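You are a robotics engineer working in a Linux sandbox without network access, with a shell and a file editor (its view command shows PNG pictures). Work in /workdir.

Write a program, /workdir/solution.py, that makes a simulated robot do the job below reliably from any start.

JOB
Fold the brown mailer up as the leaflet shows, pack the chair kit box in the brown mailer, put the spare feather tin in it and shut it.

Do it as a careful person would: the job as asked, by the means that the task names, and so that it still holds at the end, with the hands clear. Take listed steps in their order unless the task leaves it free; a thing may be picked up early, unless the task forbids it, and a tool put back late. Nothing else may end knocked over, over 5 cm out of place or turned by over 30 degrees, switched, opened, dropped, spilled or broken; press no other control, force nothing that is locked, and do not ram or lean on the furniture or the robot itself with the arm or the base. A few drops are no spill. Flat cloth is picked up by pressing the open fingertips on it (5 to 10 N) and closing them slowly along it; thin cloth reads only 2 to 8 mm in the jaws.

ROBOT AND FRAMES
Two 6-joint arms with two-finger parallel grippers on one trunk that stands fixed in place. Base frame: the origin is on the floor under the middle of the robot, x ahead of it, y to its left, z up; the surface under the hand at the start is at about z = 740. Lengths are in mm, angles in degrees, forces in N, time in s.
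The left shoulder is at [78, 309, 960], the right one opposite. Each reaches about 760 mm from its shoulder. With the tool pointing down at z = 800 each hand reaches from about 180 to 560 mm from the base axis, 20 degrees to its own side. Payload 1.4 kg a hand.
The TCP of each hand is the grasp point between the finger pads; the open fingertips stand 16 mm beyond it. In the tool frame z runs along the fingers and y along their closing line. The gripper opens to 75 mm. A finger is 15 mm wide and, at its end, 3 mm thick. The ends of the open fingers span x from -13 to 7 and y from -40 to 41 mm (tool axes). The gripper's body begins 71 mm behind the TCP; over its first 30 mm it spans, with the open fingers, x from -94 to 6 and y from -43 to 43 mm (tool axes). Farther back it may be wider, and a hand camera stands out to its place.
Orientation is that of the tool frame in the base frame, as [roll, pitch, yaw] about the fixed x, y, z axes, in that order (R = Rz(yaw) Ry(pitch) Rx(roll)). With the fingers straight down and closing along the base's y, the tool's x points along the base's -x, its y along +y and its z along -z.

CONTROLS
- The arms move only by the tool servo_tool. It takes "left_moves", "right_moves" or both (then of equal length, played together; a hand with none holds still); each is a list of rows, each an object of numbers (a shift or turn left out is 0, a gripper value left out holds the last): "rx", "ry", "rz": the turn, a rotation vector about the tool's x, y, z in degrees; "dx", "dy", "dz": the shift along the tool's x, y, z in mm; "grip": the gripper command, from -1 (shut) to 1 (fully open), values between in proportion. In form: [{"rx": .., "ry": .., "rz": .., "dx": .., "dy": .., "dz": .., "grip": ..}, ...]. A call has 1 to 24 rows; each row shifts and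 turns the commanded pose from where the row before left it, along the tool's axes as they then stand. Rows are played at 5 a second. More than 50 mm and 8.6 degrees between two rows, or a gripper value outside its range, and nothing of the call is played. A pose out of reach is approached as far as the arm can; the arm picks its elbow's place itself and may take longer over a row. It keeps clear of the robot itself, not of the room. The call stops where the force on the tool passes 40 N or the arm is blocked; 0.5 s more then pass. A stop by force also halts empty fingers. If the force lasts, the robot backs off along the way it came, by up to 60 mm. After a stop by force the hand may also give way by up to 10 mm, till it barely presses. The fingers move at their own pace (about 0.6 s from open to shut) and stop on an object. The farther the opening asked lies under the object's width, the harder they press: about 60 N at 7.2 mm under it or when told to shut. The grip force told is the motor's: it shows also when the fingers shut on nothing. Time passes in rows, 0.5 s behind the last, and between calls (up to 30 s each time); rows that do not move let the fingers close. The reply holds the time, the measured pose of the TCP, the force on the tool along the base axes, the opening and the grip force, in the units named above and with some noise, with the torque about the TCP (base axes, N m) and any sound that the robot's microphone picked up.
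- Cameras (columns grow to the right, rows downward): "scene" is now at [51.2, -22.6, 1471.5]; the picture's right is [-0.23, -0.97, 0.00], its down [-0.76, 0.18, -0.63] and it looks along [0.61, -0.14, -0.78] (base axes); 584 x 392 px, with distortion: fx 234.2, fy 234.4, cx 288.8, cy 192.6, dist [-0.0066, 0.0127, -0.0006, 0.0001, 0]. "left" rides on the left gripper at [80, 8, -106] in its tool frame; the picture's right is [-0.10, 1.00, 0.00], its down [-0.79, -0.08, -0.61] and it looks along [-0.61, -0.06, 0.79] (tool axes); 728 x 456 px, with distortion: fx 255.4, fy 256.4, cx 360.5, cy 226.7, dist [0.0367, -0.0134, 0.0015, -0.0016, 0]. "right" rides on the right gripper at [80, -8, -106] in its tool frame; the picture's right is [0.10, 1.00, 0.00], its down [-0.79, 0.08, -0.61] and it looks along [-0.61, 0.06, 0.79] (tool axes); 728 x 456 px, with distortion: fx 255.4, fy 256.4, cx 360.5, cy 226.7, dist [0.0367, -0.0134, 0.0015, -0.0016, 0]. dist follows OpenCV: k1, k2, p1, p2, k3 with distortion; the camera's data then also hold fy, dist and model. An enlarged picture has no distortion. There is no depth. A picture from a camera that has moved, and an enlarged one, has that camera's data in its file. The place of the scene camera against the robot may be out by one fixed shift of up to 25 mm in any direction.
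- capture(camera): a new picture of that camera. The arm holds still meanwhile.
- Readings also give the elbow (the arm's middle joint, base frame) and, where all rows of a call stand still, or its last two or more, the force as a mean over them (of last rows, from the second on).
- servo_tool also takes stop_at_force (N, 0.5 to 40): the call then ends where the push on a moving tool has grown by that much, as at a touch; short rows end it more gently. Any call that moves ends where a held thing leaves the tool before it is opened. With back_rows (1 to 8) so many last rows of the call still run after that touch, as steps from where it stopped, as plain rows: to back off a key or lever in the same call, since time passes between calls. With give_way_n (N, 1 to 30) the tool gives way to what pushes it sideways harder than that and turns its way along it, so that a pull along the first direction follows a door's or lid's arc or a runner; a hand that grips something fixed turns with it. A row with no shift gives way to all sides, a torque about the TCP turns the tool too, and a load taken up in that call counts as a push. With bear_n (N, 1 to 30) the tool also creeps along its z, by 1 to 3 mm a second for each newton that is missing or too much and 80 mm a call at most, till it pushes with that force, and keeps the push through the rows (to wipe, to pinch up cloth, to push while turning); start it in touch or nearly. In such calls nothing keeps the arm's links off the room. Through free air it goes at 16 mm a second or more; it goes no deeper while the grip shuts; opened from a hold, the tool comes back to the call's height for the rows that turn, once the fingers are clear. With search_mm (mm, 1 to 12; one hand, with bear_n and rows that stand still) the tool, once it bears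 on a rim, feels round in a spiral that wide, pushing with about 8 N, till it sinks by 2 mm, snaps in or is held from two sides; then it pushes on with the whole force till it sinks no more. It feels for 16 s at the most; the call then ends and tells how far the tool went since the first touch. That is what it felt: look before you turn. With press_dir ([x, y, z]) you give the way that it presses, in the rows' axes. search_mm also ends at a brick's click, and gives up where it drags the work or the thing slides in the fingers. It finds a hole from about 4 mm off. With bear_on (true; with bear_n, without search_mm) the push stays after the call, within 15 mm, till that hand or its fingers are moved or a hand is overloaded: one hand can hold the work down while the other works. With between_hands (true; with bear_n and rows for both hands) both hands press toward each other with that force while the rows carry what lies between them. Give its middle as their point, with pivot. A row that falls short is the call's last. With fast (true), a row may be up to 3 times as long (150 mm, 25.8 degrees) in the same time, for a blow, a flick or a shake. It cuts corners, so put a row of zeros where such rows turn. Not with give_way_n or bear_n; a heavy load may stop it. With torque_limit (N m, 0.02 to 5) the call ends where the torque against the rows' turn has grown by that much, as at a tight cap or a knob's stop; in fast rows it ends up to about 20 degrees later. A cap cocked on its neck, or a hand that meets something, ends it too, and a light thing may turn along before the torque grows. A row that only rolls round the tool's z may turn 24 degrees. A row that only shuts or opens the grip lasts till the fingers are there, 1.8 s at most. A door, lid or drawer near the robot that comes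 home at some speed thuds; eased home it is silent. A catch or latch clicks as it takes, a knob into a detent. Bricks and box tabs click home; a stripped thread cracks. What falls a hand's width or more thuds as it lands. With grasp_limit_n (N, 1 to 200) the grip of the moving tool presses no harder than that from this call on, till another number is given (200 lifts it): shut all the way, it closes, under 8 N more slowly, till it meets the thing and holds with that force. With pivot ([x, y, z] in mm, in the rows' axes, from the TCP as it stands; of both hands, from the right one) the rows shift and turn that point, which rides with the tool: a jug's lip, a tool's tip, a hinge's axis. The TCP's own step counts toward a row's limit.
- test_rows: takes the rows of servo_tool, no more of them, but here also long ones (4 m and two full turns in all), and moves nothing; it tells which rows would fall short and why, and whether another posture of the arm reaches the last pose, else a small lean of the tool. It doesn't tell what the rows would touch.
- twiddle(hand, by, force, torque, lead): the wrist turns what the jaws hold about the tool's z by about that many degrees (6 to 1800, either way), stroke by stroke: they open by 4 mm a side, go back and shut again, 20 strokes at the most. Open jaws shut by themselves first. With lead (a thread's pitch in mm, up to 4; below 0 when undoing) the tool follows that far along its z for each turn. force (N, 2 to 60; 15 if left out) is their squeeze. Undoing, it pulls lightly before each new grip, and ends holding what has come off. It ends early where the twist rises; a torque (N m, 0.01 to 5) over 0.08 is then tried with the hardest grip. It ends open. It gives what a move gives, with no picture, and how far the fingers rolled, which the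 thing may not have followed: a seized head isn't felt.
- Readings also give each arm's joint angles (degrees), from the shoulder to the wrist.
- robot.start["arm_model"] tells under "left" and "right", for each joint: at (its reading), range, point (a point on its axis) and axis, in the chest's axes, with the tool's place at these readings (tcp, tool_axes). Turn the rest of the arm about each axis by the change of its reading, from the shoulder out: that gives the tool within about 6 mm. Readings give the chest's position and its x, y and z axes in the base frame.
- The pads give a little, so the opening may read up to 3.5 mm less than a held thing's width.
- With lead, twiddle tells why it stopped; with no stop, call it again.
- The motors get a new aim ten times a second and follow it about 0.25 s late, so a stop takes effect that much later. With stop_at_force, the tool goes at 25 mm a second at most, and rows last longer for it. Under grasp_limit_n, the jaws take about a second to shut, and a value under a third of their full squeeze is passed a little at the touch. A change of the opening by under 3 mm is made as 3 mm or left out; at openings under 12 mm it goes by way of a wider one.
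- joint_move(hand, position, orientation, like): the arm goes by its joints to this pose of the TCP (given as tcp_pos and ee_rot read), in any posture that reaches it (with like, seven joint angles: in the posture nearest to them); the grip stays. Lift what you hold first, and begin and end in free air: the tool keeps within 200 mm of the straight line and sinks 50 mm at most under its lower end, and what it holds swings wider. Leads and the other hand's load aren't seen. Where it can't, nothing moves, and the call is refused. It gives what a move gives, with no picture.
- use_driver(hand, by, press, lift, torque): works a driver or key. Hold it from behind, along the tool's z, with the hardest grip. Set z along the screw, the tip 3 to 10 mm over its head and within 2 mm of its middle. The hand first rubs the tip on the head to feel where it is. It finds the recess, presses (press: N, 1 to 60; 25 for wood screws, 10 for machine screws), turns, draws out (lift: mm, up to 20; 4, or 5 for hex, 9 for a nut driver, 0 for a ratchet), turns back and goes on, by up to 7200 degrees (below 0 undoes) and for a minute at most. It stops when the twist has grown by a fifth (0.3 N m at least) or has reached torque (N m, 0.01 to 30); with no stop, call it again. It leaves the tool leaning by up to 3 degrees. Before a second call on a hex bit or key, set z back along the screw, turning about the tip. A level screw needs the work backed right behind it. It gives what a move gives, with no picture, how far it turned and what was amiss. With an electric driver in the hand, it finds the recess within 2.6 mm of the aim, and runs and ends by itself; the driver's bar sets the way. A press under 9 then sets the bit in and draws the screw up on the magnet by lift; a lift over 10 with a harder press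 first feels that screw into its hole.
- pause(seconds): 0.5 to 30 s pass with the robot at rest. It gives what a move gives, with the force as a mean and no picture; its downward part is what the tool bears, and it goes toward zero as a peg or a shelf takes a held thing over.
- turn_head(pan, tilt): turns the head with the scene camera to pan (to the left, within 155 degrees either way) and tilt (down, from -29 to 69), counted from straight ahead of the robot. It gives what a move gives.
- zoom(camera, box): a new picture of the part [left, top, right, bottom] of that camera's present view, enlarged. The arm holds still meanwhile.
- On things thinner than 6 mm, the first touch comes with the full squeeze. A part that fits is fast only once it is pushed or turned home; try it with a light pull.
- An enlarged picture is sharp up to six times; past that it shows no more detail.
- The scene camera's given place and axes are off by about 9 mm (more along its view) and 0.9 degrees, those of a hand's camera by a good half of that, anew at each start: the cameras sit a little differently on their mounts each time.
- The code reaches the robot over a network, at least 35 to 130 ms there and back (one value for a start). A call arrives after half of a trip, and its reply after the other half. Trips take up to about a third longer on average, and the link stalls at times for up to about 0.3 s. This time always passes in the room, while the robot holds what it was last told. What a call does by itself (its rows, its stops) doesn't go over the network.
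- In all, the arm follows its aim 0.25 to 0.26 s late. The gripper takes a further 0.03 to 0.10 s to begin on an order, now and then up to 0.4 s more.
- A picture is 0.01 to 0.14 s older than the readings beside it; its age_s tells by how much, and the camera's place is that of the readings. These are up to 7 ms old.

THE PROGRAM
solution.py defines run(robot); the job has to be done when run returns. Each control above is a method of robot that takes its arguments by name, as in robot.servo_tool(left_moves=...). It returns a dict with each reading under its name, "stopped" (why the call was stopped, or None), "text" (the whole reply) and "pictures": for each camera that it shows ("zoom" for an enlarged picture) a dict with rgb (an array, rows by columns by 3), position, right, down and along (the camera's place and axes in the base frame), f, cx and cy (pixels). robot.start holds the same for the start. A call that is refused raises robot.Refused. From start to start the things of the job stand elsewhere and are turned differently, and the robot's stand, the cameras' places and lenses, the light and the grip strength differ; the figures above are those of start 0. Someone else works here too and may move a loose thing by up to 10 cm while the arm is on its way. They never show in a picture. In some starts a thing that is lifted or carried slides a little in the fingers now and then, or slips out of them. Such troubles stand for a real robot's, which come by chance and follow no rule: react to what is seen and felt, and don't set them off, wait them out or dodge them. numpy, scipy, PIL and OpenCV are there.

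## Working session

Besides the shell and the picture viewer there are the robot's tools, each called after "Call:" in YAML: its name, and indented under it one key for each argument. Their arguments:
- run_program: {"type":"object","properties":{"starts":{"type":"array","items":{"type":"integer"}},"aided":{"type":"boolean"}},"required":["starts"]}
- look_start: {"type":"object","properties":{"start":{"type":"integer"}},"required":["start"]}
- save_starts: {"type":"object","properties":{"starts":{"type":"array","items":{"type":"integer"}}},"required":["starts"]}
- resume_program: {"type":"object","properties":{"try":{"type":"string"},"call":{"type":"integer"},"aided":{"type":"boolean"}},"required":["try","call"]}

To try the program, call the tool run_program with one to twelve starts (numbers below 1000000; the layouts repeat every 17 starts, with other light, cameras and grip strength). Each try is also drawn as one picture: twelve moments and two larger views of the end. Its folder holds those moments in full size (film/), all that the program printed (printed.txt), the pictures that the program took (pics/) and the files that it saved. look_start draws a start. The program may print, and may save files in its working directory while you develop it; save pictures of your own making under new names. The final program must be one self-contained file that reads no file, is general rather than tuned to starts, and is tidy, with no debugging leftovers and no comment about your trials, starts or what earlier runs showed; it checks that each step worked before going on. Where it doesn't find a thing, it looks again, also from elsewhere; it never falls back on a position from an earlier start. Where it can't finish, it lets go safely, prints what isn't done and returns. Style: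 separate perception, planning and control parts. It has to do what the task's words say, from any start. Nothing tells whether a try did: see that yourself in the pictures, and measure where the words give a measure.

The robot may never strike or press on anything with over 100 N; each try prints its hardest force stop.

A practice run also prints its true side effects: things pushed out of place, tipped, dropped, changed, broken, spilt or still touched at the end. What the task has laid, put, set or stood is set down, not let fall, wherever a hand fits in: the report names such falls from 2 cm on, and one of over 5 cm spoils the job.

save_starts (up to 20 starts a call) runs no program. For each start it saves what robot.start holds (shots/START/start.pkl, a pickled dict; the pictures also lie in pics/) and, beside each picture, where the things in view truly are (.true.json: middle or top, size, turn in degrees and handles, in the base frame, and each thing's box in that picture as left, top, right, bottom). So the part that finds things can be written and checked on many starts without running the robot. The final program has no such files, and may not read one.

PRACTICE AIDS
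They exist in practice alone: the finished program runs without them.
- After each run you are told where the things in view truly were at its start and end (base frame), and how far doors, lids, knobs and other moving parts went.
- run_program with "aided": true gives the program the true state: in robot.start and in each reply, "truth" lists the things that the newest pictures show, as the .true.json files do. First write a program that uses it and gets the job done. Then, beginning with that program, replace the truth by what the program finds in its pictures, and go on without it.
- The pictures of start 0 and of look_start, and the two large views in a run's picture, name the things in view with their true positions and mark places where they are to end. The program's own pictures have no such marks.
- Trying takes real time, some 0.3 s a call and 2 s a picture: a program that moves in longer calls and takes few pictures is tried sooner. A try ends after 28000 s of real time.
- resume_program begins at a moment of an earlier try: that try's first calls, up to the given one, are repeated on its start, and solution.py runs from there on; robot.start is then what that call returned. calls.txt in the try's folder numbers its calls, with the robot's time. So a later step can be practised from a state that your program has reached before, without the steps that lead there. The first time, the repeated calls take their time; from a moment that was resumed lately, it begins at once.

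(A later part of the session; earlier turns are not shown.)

Call:
resume_program:
  try: "042_start5"
  call: 44
  aided: true

```text
start 5: the program ran to its end; ended at 87 s after 22 calls; force stops 2, the hardest at 57 N; side effects: none; picture: runs/045_start5/film.png
truly, at the start (base frame, mm): brown mailer middle [333.0, -86.0, 741.0], turned -104.0 degrees; chair kit box middle [415.0, 236.0, 751.0], turned 153.0 degrees; brown mailer inside top [337.0, -87.0, 743.0], turned -104.0 degrees; spare feather tin middle [224.0, 109.0, 749.0], turned 68.0 degrees; brown mailer front wall middle [252.0, -66.0, 741.0], turned to 0.0 degrees (shut 90.0, open 0.0); brown mailer back wall middle [415.0, -107.0, 741.0], turned to -0.0 degrees (shut 90.0, open 0.0); brown mailer left inner wall middle [384.0, 114.0, 741.0], turned to -0.0 degrees (shut 90.0, open 0.0); brown mailer right outer wall middle [300.0, -218.0, 741.0], turned to -0.0 degrees (shut 90.0, open 0.0); brown mailer right front ear middle [223.0, -185.0, 741.0], turned to -0.0 degrees (shut 90.0, open 0.0); brown mailer right back ear middle [383.0, -225.0, 741.0], turned to 0.0 degrees (shut 90.0, open 0.0); brown mailer left wall top middle [375.0, 81.0, 741.0], turned to -0.0 degrees (shut 90.0, open 0.0); brown mailer right wall top middle [291.0, -253.0, 741.0], turned to -0.0 degrees (shut 90.0, open 0.0); brown mailer left outer wall middle [366.0, 46.0, 741.0], turned to -0.0 degrees (shut 90.0, open 0.0); brown mailer left front ear middle [283.0, 53.0, 741.0], turned to -0.0 degrees (shut 90.0, open 0.0); brown mailer left back ear middle [443.0, 13.0, 741.0], turned to 0.0 degrees (shut 90.0, open 0.0); brown mailer lid middle [495.0, -127.0, 741.0], turned to -0.0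 degrees (shut 90.0, open 0.0)
truly, at the end (base frame, mm): brown mailer middle [422.0, -136.0, 742.0], turned -87.0 degrees; chair kit box middle [415.0, 236.0, 751.0], turned 153.0 degrees; brown mailer inside top [426.0, -136.0, 743.0], turned -87.0 degrees; spare feather tin middle [224.0, 109.0, 749.0], turned 68.0 degrees; brown mailer back wall middle [506.0, -132.0, 742.0], turned to -0.0 degrees (shut 90.0, open 0.0); brown mailer front wall middle [342.0, -140.0, 756.0], turned to 26.6 degrees (shut 90.0, open 0.0); brown mailer left outer wall middle [415.0, 0.0, 742.0], turned to 0.1 degrees (shut 90.0, open 0.0); brown mailer left back ear middle [498.0, -9.0, 742.0], turned to 0.3 degrees (shut 90.0, open 0.0); brown mailer lid middle [588.0, -127.0, 742.0], turned to 0.1 degrees (shut 90.0, open 0.0); brown mailer left front ear middle [336.0, -18.0, 755.0], turned to 0.0 degrees (shut 90.0, open 0.0); brown mailer right back ear middle [511.0, -254.0, 742.0], turned to 0.3 degrees (shut 90.0, open 0.0); brown mailer right outer wall middle [429.0, -272.0, 742.0], turned to 0.0 degrees (shut 90.0, open 0.0); brown mailer left wall top middle [413.0, 36.0, 742.0], turned to -0.1 degrees (shut 90.0, open 0.0); brown mailer left lid wing middle [582.0, -12.0, 742.0], turned to 0.2 degrees (shut 90.0, open 0.0); brown mailer right lid wing middle [594.0, -243.0, 742.0], turned to 0.2 degrees (shut 90.0, open 0.0); brown mailer left inner wall middle [411.0, 71.0, 742.0], turned to -0.0 degrees (shut 90.0, open 0.0)
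truly, parts that move: brown mailer front wall turns from 90 (shut) to 0 (open) degrees: 0 at the start, 0 to 56.4 on the way, 26.6 at the end; brown mailer back wall turns from 90 (shut) to 0 (open) degrees: -0 at the start, -0 to 2.5 on the way, -0 at the end; brown mailer left inner wall turns from 90 (shut) to 0 (open) degrees: -0 at the start, -0 to -0 on the way, -0 at the end; brown mailer right outer wall turns from 90 (shut) to 0 (open) degrees: -0 at the start, -0 to 0.7 on the way, 0 at the end; brown mailer right front ear turns from 90 (shut) to 0 (open) degrees: -0 at the start, -0 to 0.8 on the way, 0.7 at the end; brown mailer right back ear turns from 90 (shut) to 0 (open) degrees: 0 at the start, 0 to 0.3 on the way, 0.3 at the end; brown mailer left wall top turns from 90 (shut) to 0 (open) degrees: -0 at the start, -0.1 to -0 on the way, -0.1 at the end; brown mailer right wall top turns from 90 (shut) to 0 (open) degrees: -0 at the start, -0.1 to -0 on the way, -0.1 at the end
M M[378.0, -129.0, 742.0] -94.0 t0 fw=18 rfe=1 row=1
 l tip [29.6  8.2  2.2] cmd [  1.3  37.6 -66.4] F [ 0.9  3.3 19. ] w 0.0 []
 r tip [-95.7 -29.2  33.4] cmd [-67.1 -13.2  48.7] F [-4.6 -1.1 -2.9] w 0.0 []
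50 M[381.0, -132.0, 742.0] -94.0 t0 fw=42 rfe=1
 r tip [-73.5 -37.2  43.8] cmd [-28.7 -17.7  64.7] F [-9.  -2.6  4.6] w 0.0 []
90 M[389.0, -136.0, 741.0] -91.0 t0 fw=56 rfe=1
 r tip [-54.1 -43.   20.1] cmd [-14.8 -26.9  41.9] F [-9.3 -2.8  6.5] w 0.0 []
130 M[409.0, -140.0, 741.0] -88.0 t0 fw=50 rfe=1
  >> stops so far: 1, the hardest at 40 N
  >> stopped in row 6 (right hand): the force on the tool passed its limit at 40 N (the readings are from after the stop); the commanded pose is now the measured one
STOP stopped in row 6 (right hand): the force on the tool passed its limit at 40 N (the readings are from after the stop); the commanded pose is now the measured one
 r tip [-46.6 -43.2   4.4] cmd [-46.6 -43.2   4.4] F [-1.7  1.7  3.1] w 0.0 []
170 M[421.0, -142.0, 745.0] -86.0 t3 fw=40 bw=2 rfe=1 l=1
  >> stops so far: 2, the hardest at 57 N
  >> stopped in row 4 (right hand): the force on the tool passed its limit at 57 N (the readings are from after the stop); the commanded pose is now the measured one
STOP stopped in row 4 (right hand): the force on the tool passed its limit at 57 N (the readings are from after the stop); the commanded pose is now the measured one
 r tip [-51.9 -45.8   3.5] cmd [-51.9 -45.8   3.5] F [-3.8 -0.4  4.7] w 0.0 []
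200 M[421.0, -142.0, 746.0] -86.0 t3 fw=33 bw=2 rfe=1 l=1
down M[421.0, -142.0, 746.0] -86.0 t3 fw=33 bw=2 rfe=1 l=1
 l tip [62.  -0.9  9.8] cmd [  1.3  37.6 -66.4] F [-0.7  1.1  0.2] w 0.0 []
  >> stops so far: 2, the hardest at 57 N
rel M[422.0, -136.0, 742.0] -87.0 t0 fw=27 rfe=1
  >> stops so far: 2, the hardest at 57 N
later M[422.0, -136.0, 742.0] -87.0 t0 fw=27
```

```bash
cd /workdir; ls work runs | head -100; wc -l work/*.py
```

```text
runs:
002_start11
003_start5
004_start5
005_start5
006_start5
007_start5
008_start5
009_start5
010_start5
011_start5
012_start5
013_start5
014_start5
015_start5
016_start5
017_start5
018_start5
019_start5
020_start5
021_start5
022_start5
023_start5
024_start5
025_start5
026_start5
027_start5
028_start5
029_start5
030_start5
031_start5
032_start5
033_start5
034_start5
035_start5
036_start5
037_start5
038_start5
039_start5
040_start5
041_start5
042_start5
043_start5
044_start5
045_start5

work:
base.py
cal.py
cal5.pkl
e1.py
geom.py
kin.py
last.sh
lib.py
m1.png
m2.png
mont.py
rect_raw.png
t.py
vis.py
  100 work/base.py
  158 work/cal.py
   12 work/e1.py
   63 work/geom.py
   24 work/kin.py
  258 work/lib.py
   15 work/mont.py
   10 work/t.py
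   52 work/vis.py
  692 total
```

```bash
cd /workdir; cat work/base.py work/cal.py
```

```text
import numpy as np, cv2, pickle
from scipy.spatial.transform import Rotation as Rot
np.set_printoptions(precision=1,suppress=True,linewidth=170)
def unit(v):
    v=np.asarray(v,float); return v/np.linalg.norm(v)
def rot(axis,deg): return Rot.from_rotvec(unit(axis)*np.radians(deg)).as_matrix()
def rpy(a): return Rot.from_euler('xyz',a,degrees=True).as_matrix()
def rvec(R): return np.degrees(Rot.from_matrix(R).as_rotvec())
def frame(z,x):
    z=unit(z); x=np.asarray(x,float); x=unit(x-z*(x@z)); return np.c_[x,np.cross(z,x),z]
X,Y,Z=np.eye(3)
DOWN=frame(-Z,-X)
SIDE={'left':1,'right':-1}
LIM=np.array([[-148,173],[-88,118],[2,175],[-88,88],[2,178],[-118,118]],float)
def fk(h,q,full=False):
    s=SIDE[h]
    R1=rot(Z,-s*q[0]); p2=np.array([60,300*s,960.])+R1@[20,0,0]
    R2=R1@rot(Y,q[1]); p3=p2+R2@[0,0,264]
    R3=R2@rot(Y,q[2]-90); p4=p3+R3@[245,0,60]
    R4=R3@rot(Y,q[3]); p5=p4+R4@[74,0,0]
    R5=R4@rot(Z,s*(q[4]-90)); R6=R5@rot(X,-s*q[5]); R=R6@np.array([[0,0,1],[0,1,0],[-1,0,0.]])
    p=p5+R@[44,0,166.3]
    if full: return p,R,np.array([[60,300*s,960.],p2,p3,p4,p5,p5]),np.array([-s*Z,R1@Y,R1@Y,R1@Y,s*R4@Z,-s*R5@X])
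    return p,R
def ik(h,p,R):
    s=SIDE[h]; W=p-R@[44,0,166.3]-[60,300*s,960.]
    a=np.degrees(np.arctan2(W[1],W[0])); R1=rot(Z,a); z=R1.T@R[:,2]
    yaw=np.degrees(np.arcsin(np.clip(z[1],-1,1))); th=np.degrees(np.arctan2(-z[2],z[0]))
    r=np.hypot(W[0],W[1])-20-74*np.cos(np.radians(th)); zz=W[2]+74*np.sin(np.radians(th))
    d=np.hypot(r,zz); L1=264; L2=np.hypot(245,60)
    if d>L1+L2-1: return None
    e=np.degrees(np.arccos((L1*L1+L2*L2-d*d)/(2*L1*L2))); b=np.degrees(np.arccos((L1*L1+d*d-L2*L2)/(2*L1*d)))
    q2=np.degrees(np.arctan2(r,zz))-b; q3=180-e+np.degrees(np.arctan2(60,245)); q4=th-q2-(q3-90)
    q4=(q4+180)%360-180
    R5=R1@rot(Y,th)@rot(Z,yaw); M=R5.T@R@np.array([[0,0,1],[0,1,0],[-1,0,0.]]).T
    q6=-s*np.degrees(np.arctan2(M[2,1],M[1,1]))
    return np.array([-s*a,q2,q3,q4,90+s*yaw,q6])
def margin(h,p,R):
    q=ik(h,p,R)
    return -99 if q is None else min((q-LIM[:,0]).min(),(LIM[:,1]-q).min())
def joints(r,h): return np.array(r[h+'_joint angles'])[[0,1,3,4,5,6]]
def pose(r,h): return np.array(r[h+'_tcp_pos']),rpy(r[h+'_ee_rot'])
def interp(a,b,step=30,turn=7,n=None):
    v=rvec(a[1].T@b[1])
    n=n or max(1,int(np.ceil(max(np.linalg.norm(b[0]-a[0])/step,np.linalg.norm(v)/turn))))
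    return [(a[0]+(b[0]-a[0])*k/n,a[1]@Rot.from_rotvec(np.radians(v)*k/n).as_matrix()) for k in range(1,n+1)]
def rows(a,path,grip=None):
    out=[]
    for b in path:
        d=a[1].T@(b[0]-a[0]); v=rvec(a[1].T@b[1])
        r=dict(zip(['dx','dy','dz','rx','ry','rz'],map(float,np.r_[d,v])))
        if grip is not None: r['grip']=grip
        out.append(r); a=b
    return out
def project(pic,P):
    Q=(np.atleast_2d(P)-pic['position'])@np.array([pic['right'],pic['down'],pic['along']]).T
    x,y=Q[:,0]/Q[:,2],Q[:,1]/Q[:,2]
    k1,k2,p1,p2,k3=pic.get('dist',[0]*5); r2=x*x+y*y; s=1+k1*r2+k2*r2*r2+k3*r2**3
    return np.c_[pic['cx']+pic['f']*(x*s+2*p1*x*y+p2*(r2+2*x*x)),pic['cy']+pic.get('fy',pic['f'])*(y*s+p1*(r2+2*y*y)+2*p2*x*y)]
def euler(R): return Rot.from_matrix(R).as_euler('xyz',degrees=True).tolist()
STD={h+'_'+k for h in SIDE for k in ['tcp_pos','ee_rot','force','ft_torque','width','gripper_force','joint angles','elbow','mean force']}|{'time_s','chest position','chest axes','head pan, tilt'}
class Bot:
    def __init__(s,robot):
        s.robot=robot; s.r=robot.start
        if 'left_tcp_pos' not in s.r: s.r=robot.pause(seconds=.5)
        s.cmd={h:pose(s.r,h) for h in SIDE}; s.log=[]; s.trace=[]
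    def play(s,paths,grip={},**kw):
        n=max(len(p) for p in paths.values())
        for i in range(0,n,24):
            args={}
            for h,p in paths.items():
                p=(list(p)+[p[-1]]*n)[:n][i:i+24]
                args[h+'_moves']=rows(s.cmd[h],p,grip.get(h)); s.cmd[h]=p[-1]
            s.r=s.robot.servo_tool(**args,**kw)
            s.trace.append((dict(s.cmd),{k:v for k,v in s.r.items() if k not in('pictures','truth')}))
            for l in s.r['text'].split('\n'):
                if l.split(':')[0] not in STD and 'allow a turn' not in l and not l.startswith('truth'): print('  >>',l[:200])
            if 'out of reach' in s.r['text']: s.save(); raise SystemExit('short')
            if s.r['stopped']:
                for h in paths: s.cmd[h]=pose(s.r,h)
                print('STOP',s.r['stopped']); break
        return s.r
    def go(s,h,p,R=None,grip=None,step=30,turn=7,**kw):
        R=s.cmd[h][1] if R is None else R
        return s.play({h:interp(s.cmd[h],(np.array(p,float),R),step,turn)},{h:grip},**kw)
    def gojoint(s,h,p,R,grip=None):
        q0=ik(h,*s.cmd[h]);q1=ik(h,np.array(p,float),R)
        n=1
        while True:
            path=[fk(h,q0+(q1-q0)*k/n) for k in range(n+1)]
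            if all(np.linalg.norm(a[0]-b[0])<40 and np.linalg.norm(rvec(a[1].T@b[1]))<8 for a,b in zip(path,path[1:])): break
            n+=1
        return s.play({h:path[1:]},{h:grip})
    def shot(s,cam,box=None,tag=''):
        r=s.robot.capture(camera=cam) if box is None else s.robot.zoom(camera=cam,box=[float(b) for b in box])
        pic=list(r['pictures'].values())[0]
        s.log.append(dict(cam=cam,tag=tag,pic=pic,r={k:v for k,v in s.r.items() if k!='pictures'},truth=r.get('truth')))
        s.truth=r.get('truth')
        return pic
    def save(s): pickle.dump(s.log,open('log.pkl','wb')); pickle.dump(s.trace,open('trace.pkl','wb'))
def grav(h,q):
    p,R,P,A=fk(h,q,True)
    ms=[(1.47,(P[1]+P[2])/2,1),(.98,(P[2]+P[3])/2,2),(.47,(P[3]+P[4])/2,3),(.4,P[4],4),(.7,p+R@[-40,0,-85],5)]
    return np.array([sum(m*9.81*np.cross(c-P[j],-Z)@A[j]/1000 for m,c,k in ms if k>=j) for j in range(6)])
CAL={'left':np.array([[-0.44,0.08,0.13,0.88,0.24,1.28],[0,0.06,0.05,0.44,0.53,0.04],[0,0.03,0.05,0.03,0.05,0.38],[1.35,2.44,-5.2,-0.35,-0.46,-0.54],[4.65,-2.18,3.49,0.12,-1.31,-0.72]]),
'right':np.array([[-1.24,-0.24,0,3.34,-0.76,0.29],[0,0.05,0.08,0.32,0.04,-0.01],[0,-0.09,0,0.07,0.12,-0.07],[0.46,-1.21,2.81,-0.07,-0.07,0.14],[13.21,2.22,-1.46,-0.3,-0.68,1.16]])}
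def true_of(h,T):
    x=CAL[h];q=ik(h,*T)
    if q is None: raise RuntimeError('reach %s %s'%(h,T[0]))
    g=grav(h,q);p,R=fk(h,q+x[0]+x[1]*g+x[2]*np.tanh(g/.05))
    Rb=Rot.from_rotvec(np.radians(x[4,3:])).as_matrix();c=np.array([333,-86,743.])
    return Rb@(p-c)+c+x[4,:3],Rb@R
def cmd_of(h,T):
    C=T
    for i in range(3):
        A=true_of(h,C);C=(C[0]+T[0]-A[0],T[1]@A[1].T@C[1])
    return C
KJ=np.array([85,70,75,18,19,20.])
TIP=np.array([.5,0,16])
class Bot2(Bot):
    def __init__(s,robot,M):
        super().__init__(robot); s.M=M; s.pt={h:TIP for h in SIDE}
    def restore(s,name):
        import glob
        tr=pickle.load(open(glob.glob('/workdir/runs/%s*/trace.pkl'%name)[0],'rb'))
        s.cmd=dict([c for c,r in tr if r['time_s']<=s.robot.start.get('time_s',s.r['time_s'])+.01][-1])
    def tip(s,h,cmd=False):
        p,R=true_of(h,s.cmd[h] if cmd else pose(s.r,h)); return s.M[1].T@(p+R@s.pt[h]-s.M[0]),s.M[1].T@R
    def tocmd(s,h,T):
        R=s.M[1]@T[1]; return cmd_of(h,(s.M[0]+s.M[1]@T[0]-R@s.pt[h],R))
    def path(s,h,pts,step=30,turn=7):
        a=s.tip(h,True);out=[]
        for b in pts:
            b=(np.array(b[0],float),b[1]) if len(b)==2 else (np.array(b,float),a[1])
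            out+=interp(a,b,step,turn);a=b
        out=[s.tocmd(h,T) for T in out]
        m=min(margin(h,*T) for T in out)
        if m<0: print('LIMIT',h,m)
        return out
    def loaded(s,h,T,F):
        C=s.tocmd(h,T);q=ik(h,*C);p,R,P,A=fk(h,q,True);t=p+R@s.pt[h];F=s.M[1]@F
        tau=np.array([A[j]@np.cross(t-P[j],F)/1000 for j in range(6)])
        return fk(h,q+np.degrees(tau/KJ))
    def fpath(s,h,pts,R,step=3):
        out=[];a=s.cmd[h]
        for p,F in pts:
            b=s.loaded(h,(np.array(p,float),R),np.array(F,float));out+=interp(a,b,step,4);a=b
        return out
    def fmv(s,h,pts,R,step=3,grip=None,**kw): return s.play({h:s.fpath(h,pts,R,step)},{h:grip},**kw)
    def mv(s,h,pts,step=30,grip=None,turn=7,**kw):
        return s.play({h:s.path(h,pts,step,turn)},{h:grip},**kw)
    def mv2(s,L,R,step=30,grip={},**kw):
        return s.play({'left':s.path('left',L,step),'right':s.path('right',R,step)},grip,**kw)
    def jm(s,h,p,R,grip=None): return s.gojoint(h,*s.tocmd(h,(np.array(p,float),R)),grip=grip)
    def rep(s,h,tag=''):
        print(tag,h[0],'tip',s.tip(h)[0],'cmd',s.tip(h,True)[0],'F',s.M[1].T@s.r[h+'_force'],'w',s.r[h+'_width'],[l for l in s.r['text'].split('\n') if 'sound' in l or 'hear' in l])
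    def look(s,tag='',w=66,c=(20,0,30)):
        if not hasattr(s,'sc'): s.sc=s.shot('scene')
        c=project(s.sc,s.M[0]+s.M[1]@c)[0]
        s.shot('scene',[c[0]-1.5*w,c[1]-w,c[0]+1.5*w,c[1]+w],tag); s.ang(tag)
    def ang(s,tag=''):
        if s.truth:
            o=[]
            for t in s.truth:
                n=t['name'].replace('brown mailer','').split()
                if 'now' in t:
                    if abs(t['now'])>.4:o.append(''.join(w[0] for w in n)+('g' if n[-1]=='wing' else '')+'=%.0f'%t['now'])
                elif not n: o.append('M%s %s t%s'%(t['centre'],t['yaw'],t['tilt']))
            print(tag,' '.join(o))
def tool(az,tilt,roll=0):
    """fingers point down, leaning by tilt so that they point towards azimuth az; roll 0: camera under/behind"""
    return rot(Z,az)@rot(Y,-tilt)@DOWN@rot(Z,roll)
M5=(np.array([333,-86,740.]),rot(Z,-14.2))
def truthM(B,tag='M',cam='left'):
    B.shot(cam);t=[t for t in B.truth if t['name']=='brown mailer'][0]
    B.M=(np.array(t['centre'][:2]+[740.]),rot(Z,t['yaw']+90));B.ang(tag)
def edge_catch(B,h,p,d,R,N=6,gap=5,grip=-1):
    p=np.array(p,float);d=unit(d)
    B.mv(h,[(p-gap*d+12*Z,R)],grip=grip);B.mv(h,[p-gap*d-4*Z],step=4)
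    zt=B.tip(h)[0][2];o=[]
    def st():
        t=B.tip(h)[0];o.append('%.1f/%.1f'%((t-p)@d,t[2]-zt));return t
    st()
    B.mv(h,[p+(zt-2.5)*Z,p+14*d+(zt-2)*Z],step=4);t=st();t[2]=zt
    B.fmv(h,[(t,N*d-3*Z)],R,step=4);t=st()
    print('zt %.1f'%zt,*o);return t
def sync(B,h):
    B.cmd[h]=pose(B.r,h)
def wait(B,h,n=2,grip=None,**kw): return B.play({h:[B.cmd[h]]*n},{h:grip},**kw)
def fposes(B,h,pts,step=8,turn=5):
    out=[];a=B.cmd[h]
    for p,R,F in pts:
        b=B.loaded(h,(np.array(p,float),R),np.array(F,float));out+=interp(a,b,step,turn);a=b
    return out
def stiff(B,h,p,R):
    C=B.tocmd(h,(np.array(p,float),R));q=ik(h,*C);p,R,P,A=fk(h,q,True);t=p+R@B.pt[h]
    J=B.M[1].T@np.array([np.cross(A[j],t-P[j]) for j in range(6)]).T
    return np.linalg.inv(J@np.diag(1/KJ/1000)@J.T)
def depth(B,h,p,R,W): return min(32,W/stiff(B,h,p,R)[2,2])
def pinch_roll(B,h,E,d,R0,angles,w,W=20,F=10,clear=4,opening=75,dip=1.5,look=True,under=12):
    E=np.array(E,float);d=unit(d);ax=np.cross(Z,d);sg=np.sign(R0[:,1]@d)
    B.pt[h]=np.array([.5,sg*(opening/2+1),16])
    A=E+d*(opening+1-clear)+3*Z;R=rot(ax,-dip)@R0
    B.jm(h,A+30*Z,R,grip=opening/37.5-1);B.mv(h,[A+8*Z])
    B.mv(h,[A-depth(B,h,A,R,W)*Z],step=6)
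    wait(B,h,5,(w-under)/37.5-1,grasp_limit_n=F);w=B.r[h+'_width']
    B.pt[h]=np.array([.5,sg*(w/2+1),16]);A=A-d*(opening-w)/2;B.rep(h,'shut')
    for a in angles:
        R=rot(ax,a)@R0
        B.mv(h,[(A-depth(B,h,A,R,W)*Z,R)],step=8,turn=4)
        if look: B.shot(h);B.ang('%d w%.1f g%.1f %s R%.1f'%(a,B.r[h+'_width'],B.r[h+'_gripper_force'],B.tip(h)[0],rvec(B.tip(h)[1]@R0.T)@ax))
        if B.r['stopped']: break
    wait(B,h,2,1);B.mv(h,[A+10*Z,(A+90*Z,R0)]);B.shot(h);B.ang('rel')
    return A
def hold(B,h,p,R,W=18,grip=-1):
    B.pt[h]=TIP;p=np.array(p,float)
    B.jm(h,p+50*Z,R,grip=grip);B.mv(h,[p+8*Z]);B.mv(h,[p-depth(B,h,p,R,W)*Z],step=7,grasp_limit_n=200)
def unhold(B,h,up=60):
    t,R=B.tip(h);B.mv(h,[t+5*Z],step=10);B.mv(h,[t+up*Z])
def sweep(B,h,c,out,R,angles,r=65,lap=14,F=5,tag=''):
    """c: point on hinge, out: direction of the flat flap; the tip carries the flap round"""
    c=np.array(c,float);out=unit(out);pts=[]
    for a in angles:
        e=out*np.cos(np.radians(a))+Z*np.sin(np.radians(a));n=-out*np.sin(np.radians(a))+Z*np.cos(np.radians(a))
        p=c+r*e-lap*Z-1.5*n if a<=95 else c+(r-lap)*e-2*n
        f=n if a>72 else unit(-out+.33*Z)
        pts.append((p,R,F*f))
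    B.play({h:fposes(B,h,pts,10)})
def crack(B,h,E,d,R0,passes,L=65,W=26,F=10,clear=4,dip=1.5,ff=0,turn=3):
    E=np.array(E,float);d=unit(d);ax=np.cross(Z,d);sg=np.sign(R0[:,1]@d);opening=min(75,L+clear+1);g=opening/37.5-1
    def pivot(w): B.pt[h]=np.array([.5,sg*(w/2+1),16]);return E+d*(w+1-(clear if w==opening else 0))+3*Z
    def press(A,R):
        K=stiff(B,h,A,R);o=-depth(B,h,A,R,W)*Z
        if ff:
            f=K@o;f-=d*(f@d-np.clip(f@d,-ff,ff));o=np.linalg.solve(K,f);o*=min(1,36/np.linalg.norm(o))
        return (A+o,R)
    A=pivot(opening);R=rot(ax,-dip)@R0
    B.jm(h,A+30*Z,R,grip=g);B.mv(h,[A+8*Z])
    for a in passes:
        A=pivot(opening);B.mv(h,[press(A,R)],step=7)
        wait(B,h,4,(L-4.5)/37.5-1,grasp_limit_n=28);w0=B.r[h+'_width']
        wait(B,h,2,-1,grasp_limit_n=F);w=B.r[h+'_width'];A=pivot(w)
        B.mv(h,[press(A,rot(ax,b)@R0) for b in np.linspace(0,a,int(a/8)+1)[1:]],step=8,turn=turn)
        B.shot(h);B.ang('%d w%.1f>%.1f>%.1f g%.1f'%(a,w0,w,B.r[h+'_width'],B.r[h+'_gripper_force']))
        wait(B,h,2,g);B.mv(h,[(pivot(opening)+5*Z,R)],step=12)
    B.mv(h,[(A+70*Z,R0)],grasp_limit_n=200);B.shot(h);B.ang('rel')
def bear(B,h,p,R,W=20,F=(0,0,0),grip=-1,n=15):
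    B.pt[h]=TIP;p=np.array(p,float)
    B.jm(h,p+50*Z,R,grip=grip);B.mv(h,[p+8*Z]);B.mv(h,[p-6*Z],step=7,grasp_limit_n=200)
    d=unit(np.linalg.solve(stiff(B,h,p,R),np.array(F,float)-W*Z))
    wait(B,h,n,bear_n=W,bear_on=True,press_dir=(R.T@d).tolist());print('d',d*10)
def hold(B,h,p,R,W=18,F=(0,0,0),grip=-1):
    B.pt[h]=TIP;p=np.array(p,float)
    B.jm(h,p+50*Z,R,grip=grip);B.mv(h,[p+8*Z])
    o=np.linalg.solve(stiff(B,h,p,R),np.array(F,float)-W*Z)*[.85,.85,1];o*=min(1,80/np.linalg.norm(o))
    B.mv(h,[p-4*Z,p+o],step=9,grasp_limit_n=200);B.held=p
def unhold(B,h,up=60):
    t=B.tip(h)[0];B.mv(h,[t-3*Z,t+5*Z],step=12);B.mv(h,[t+up*Z])
```

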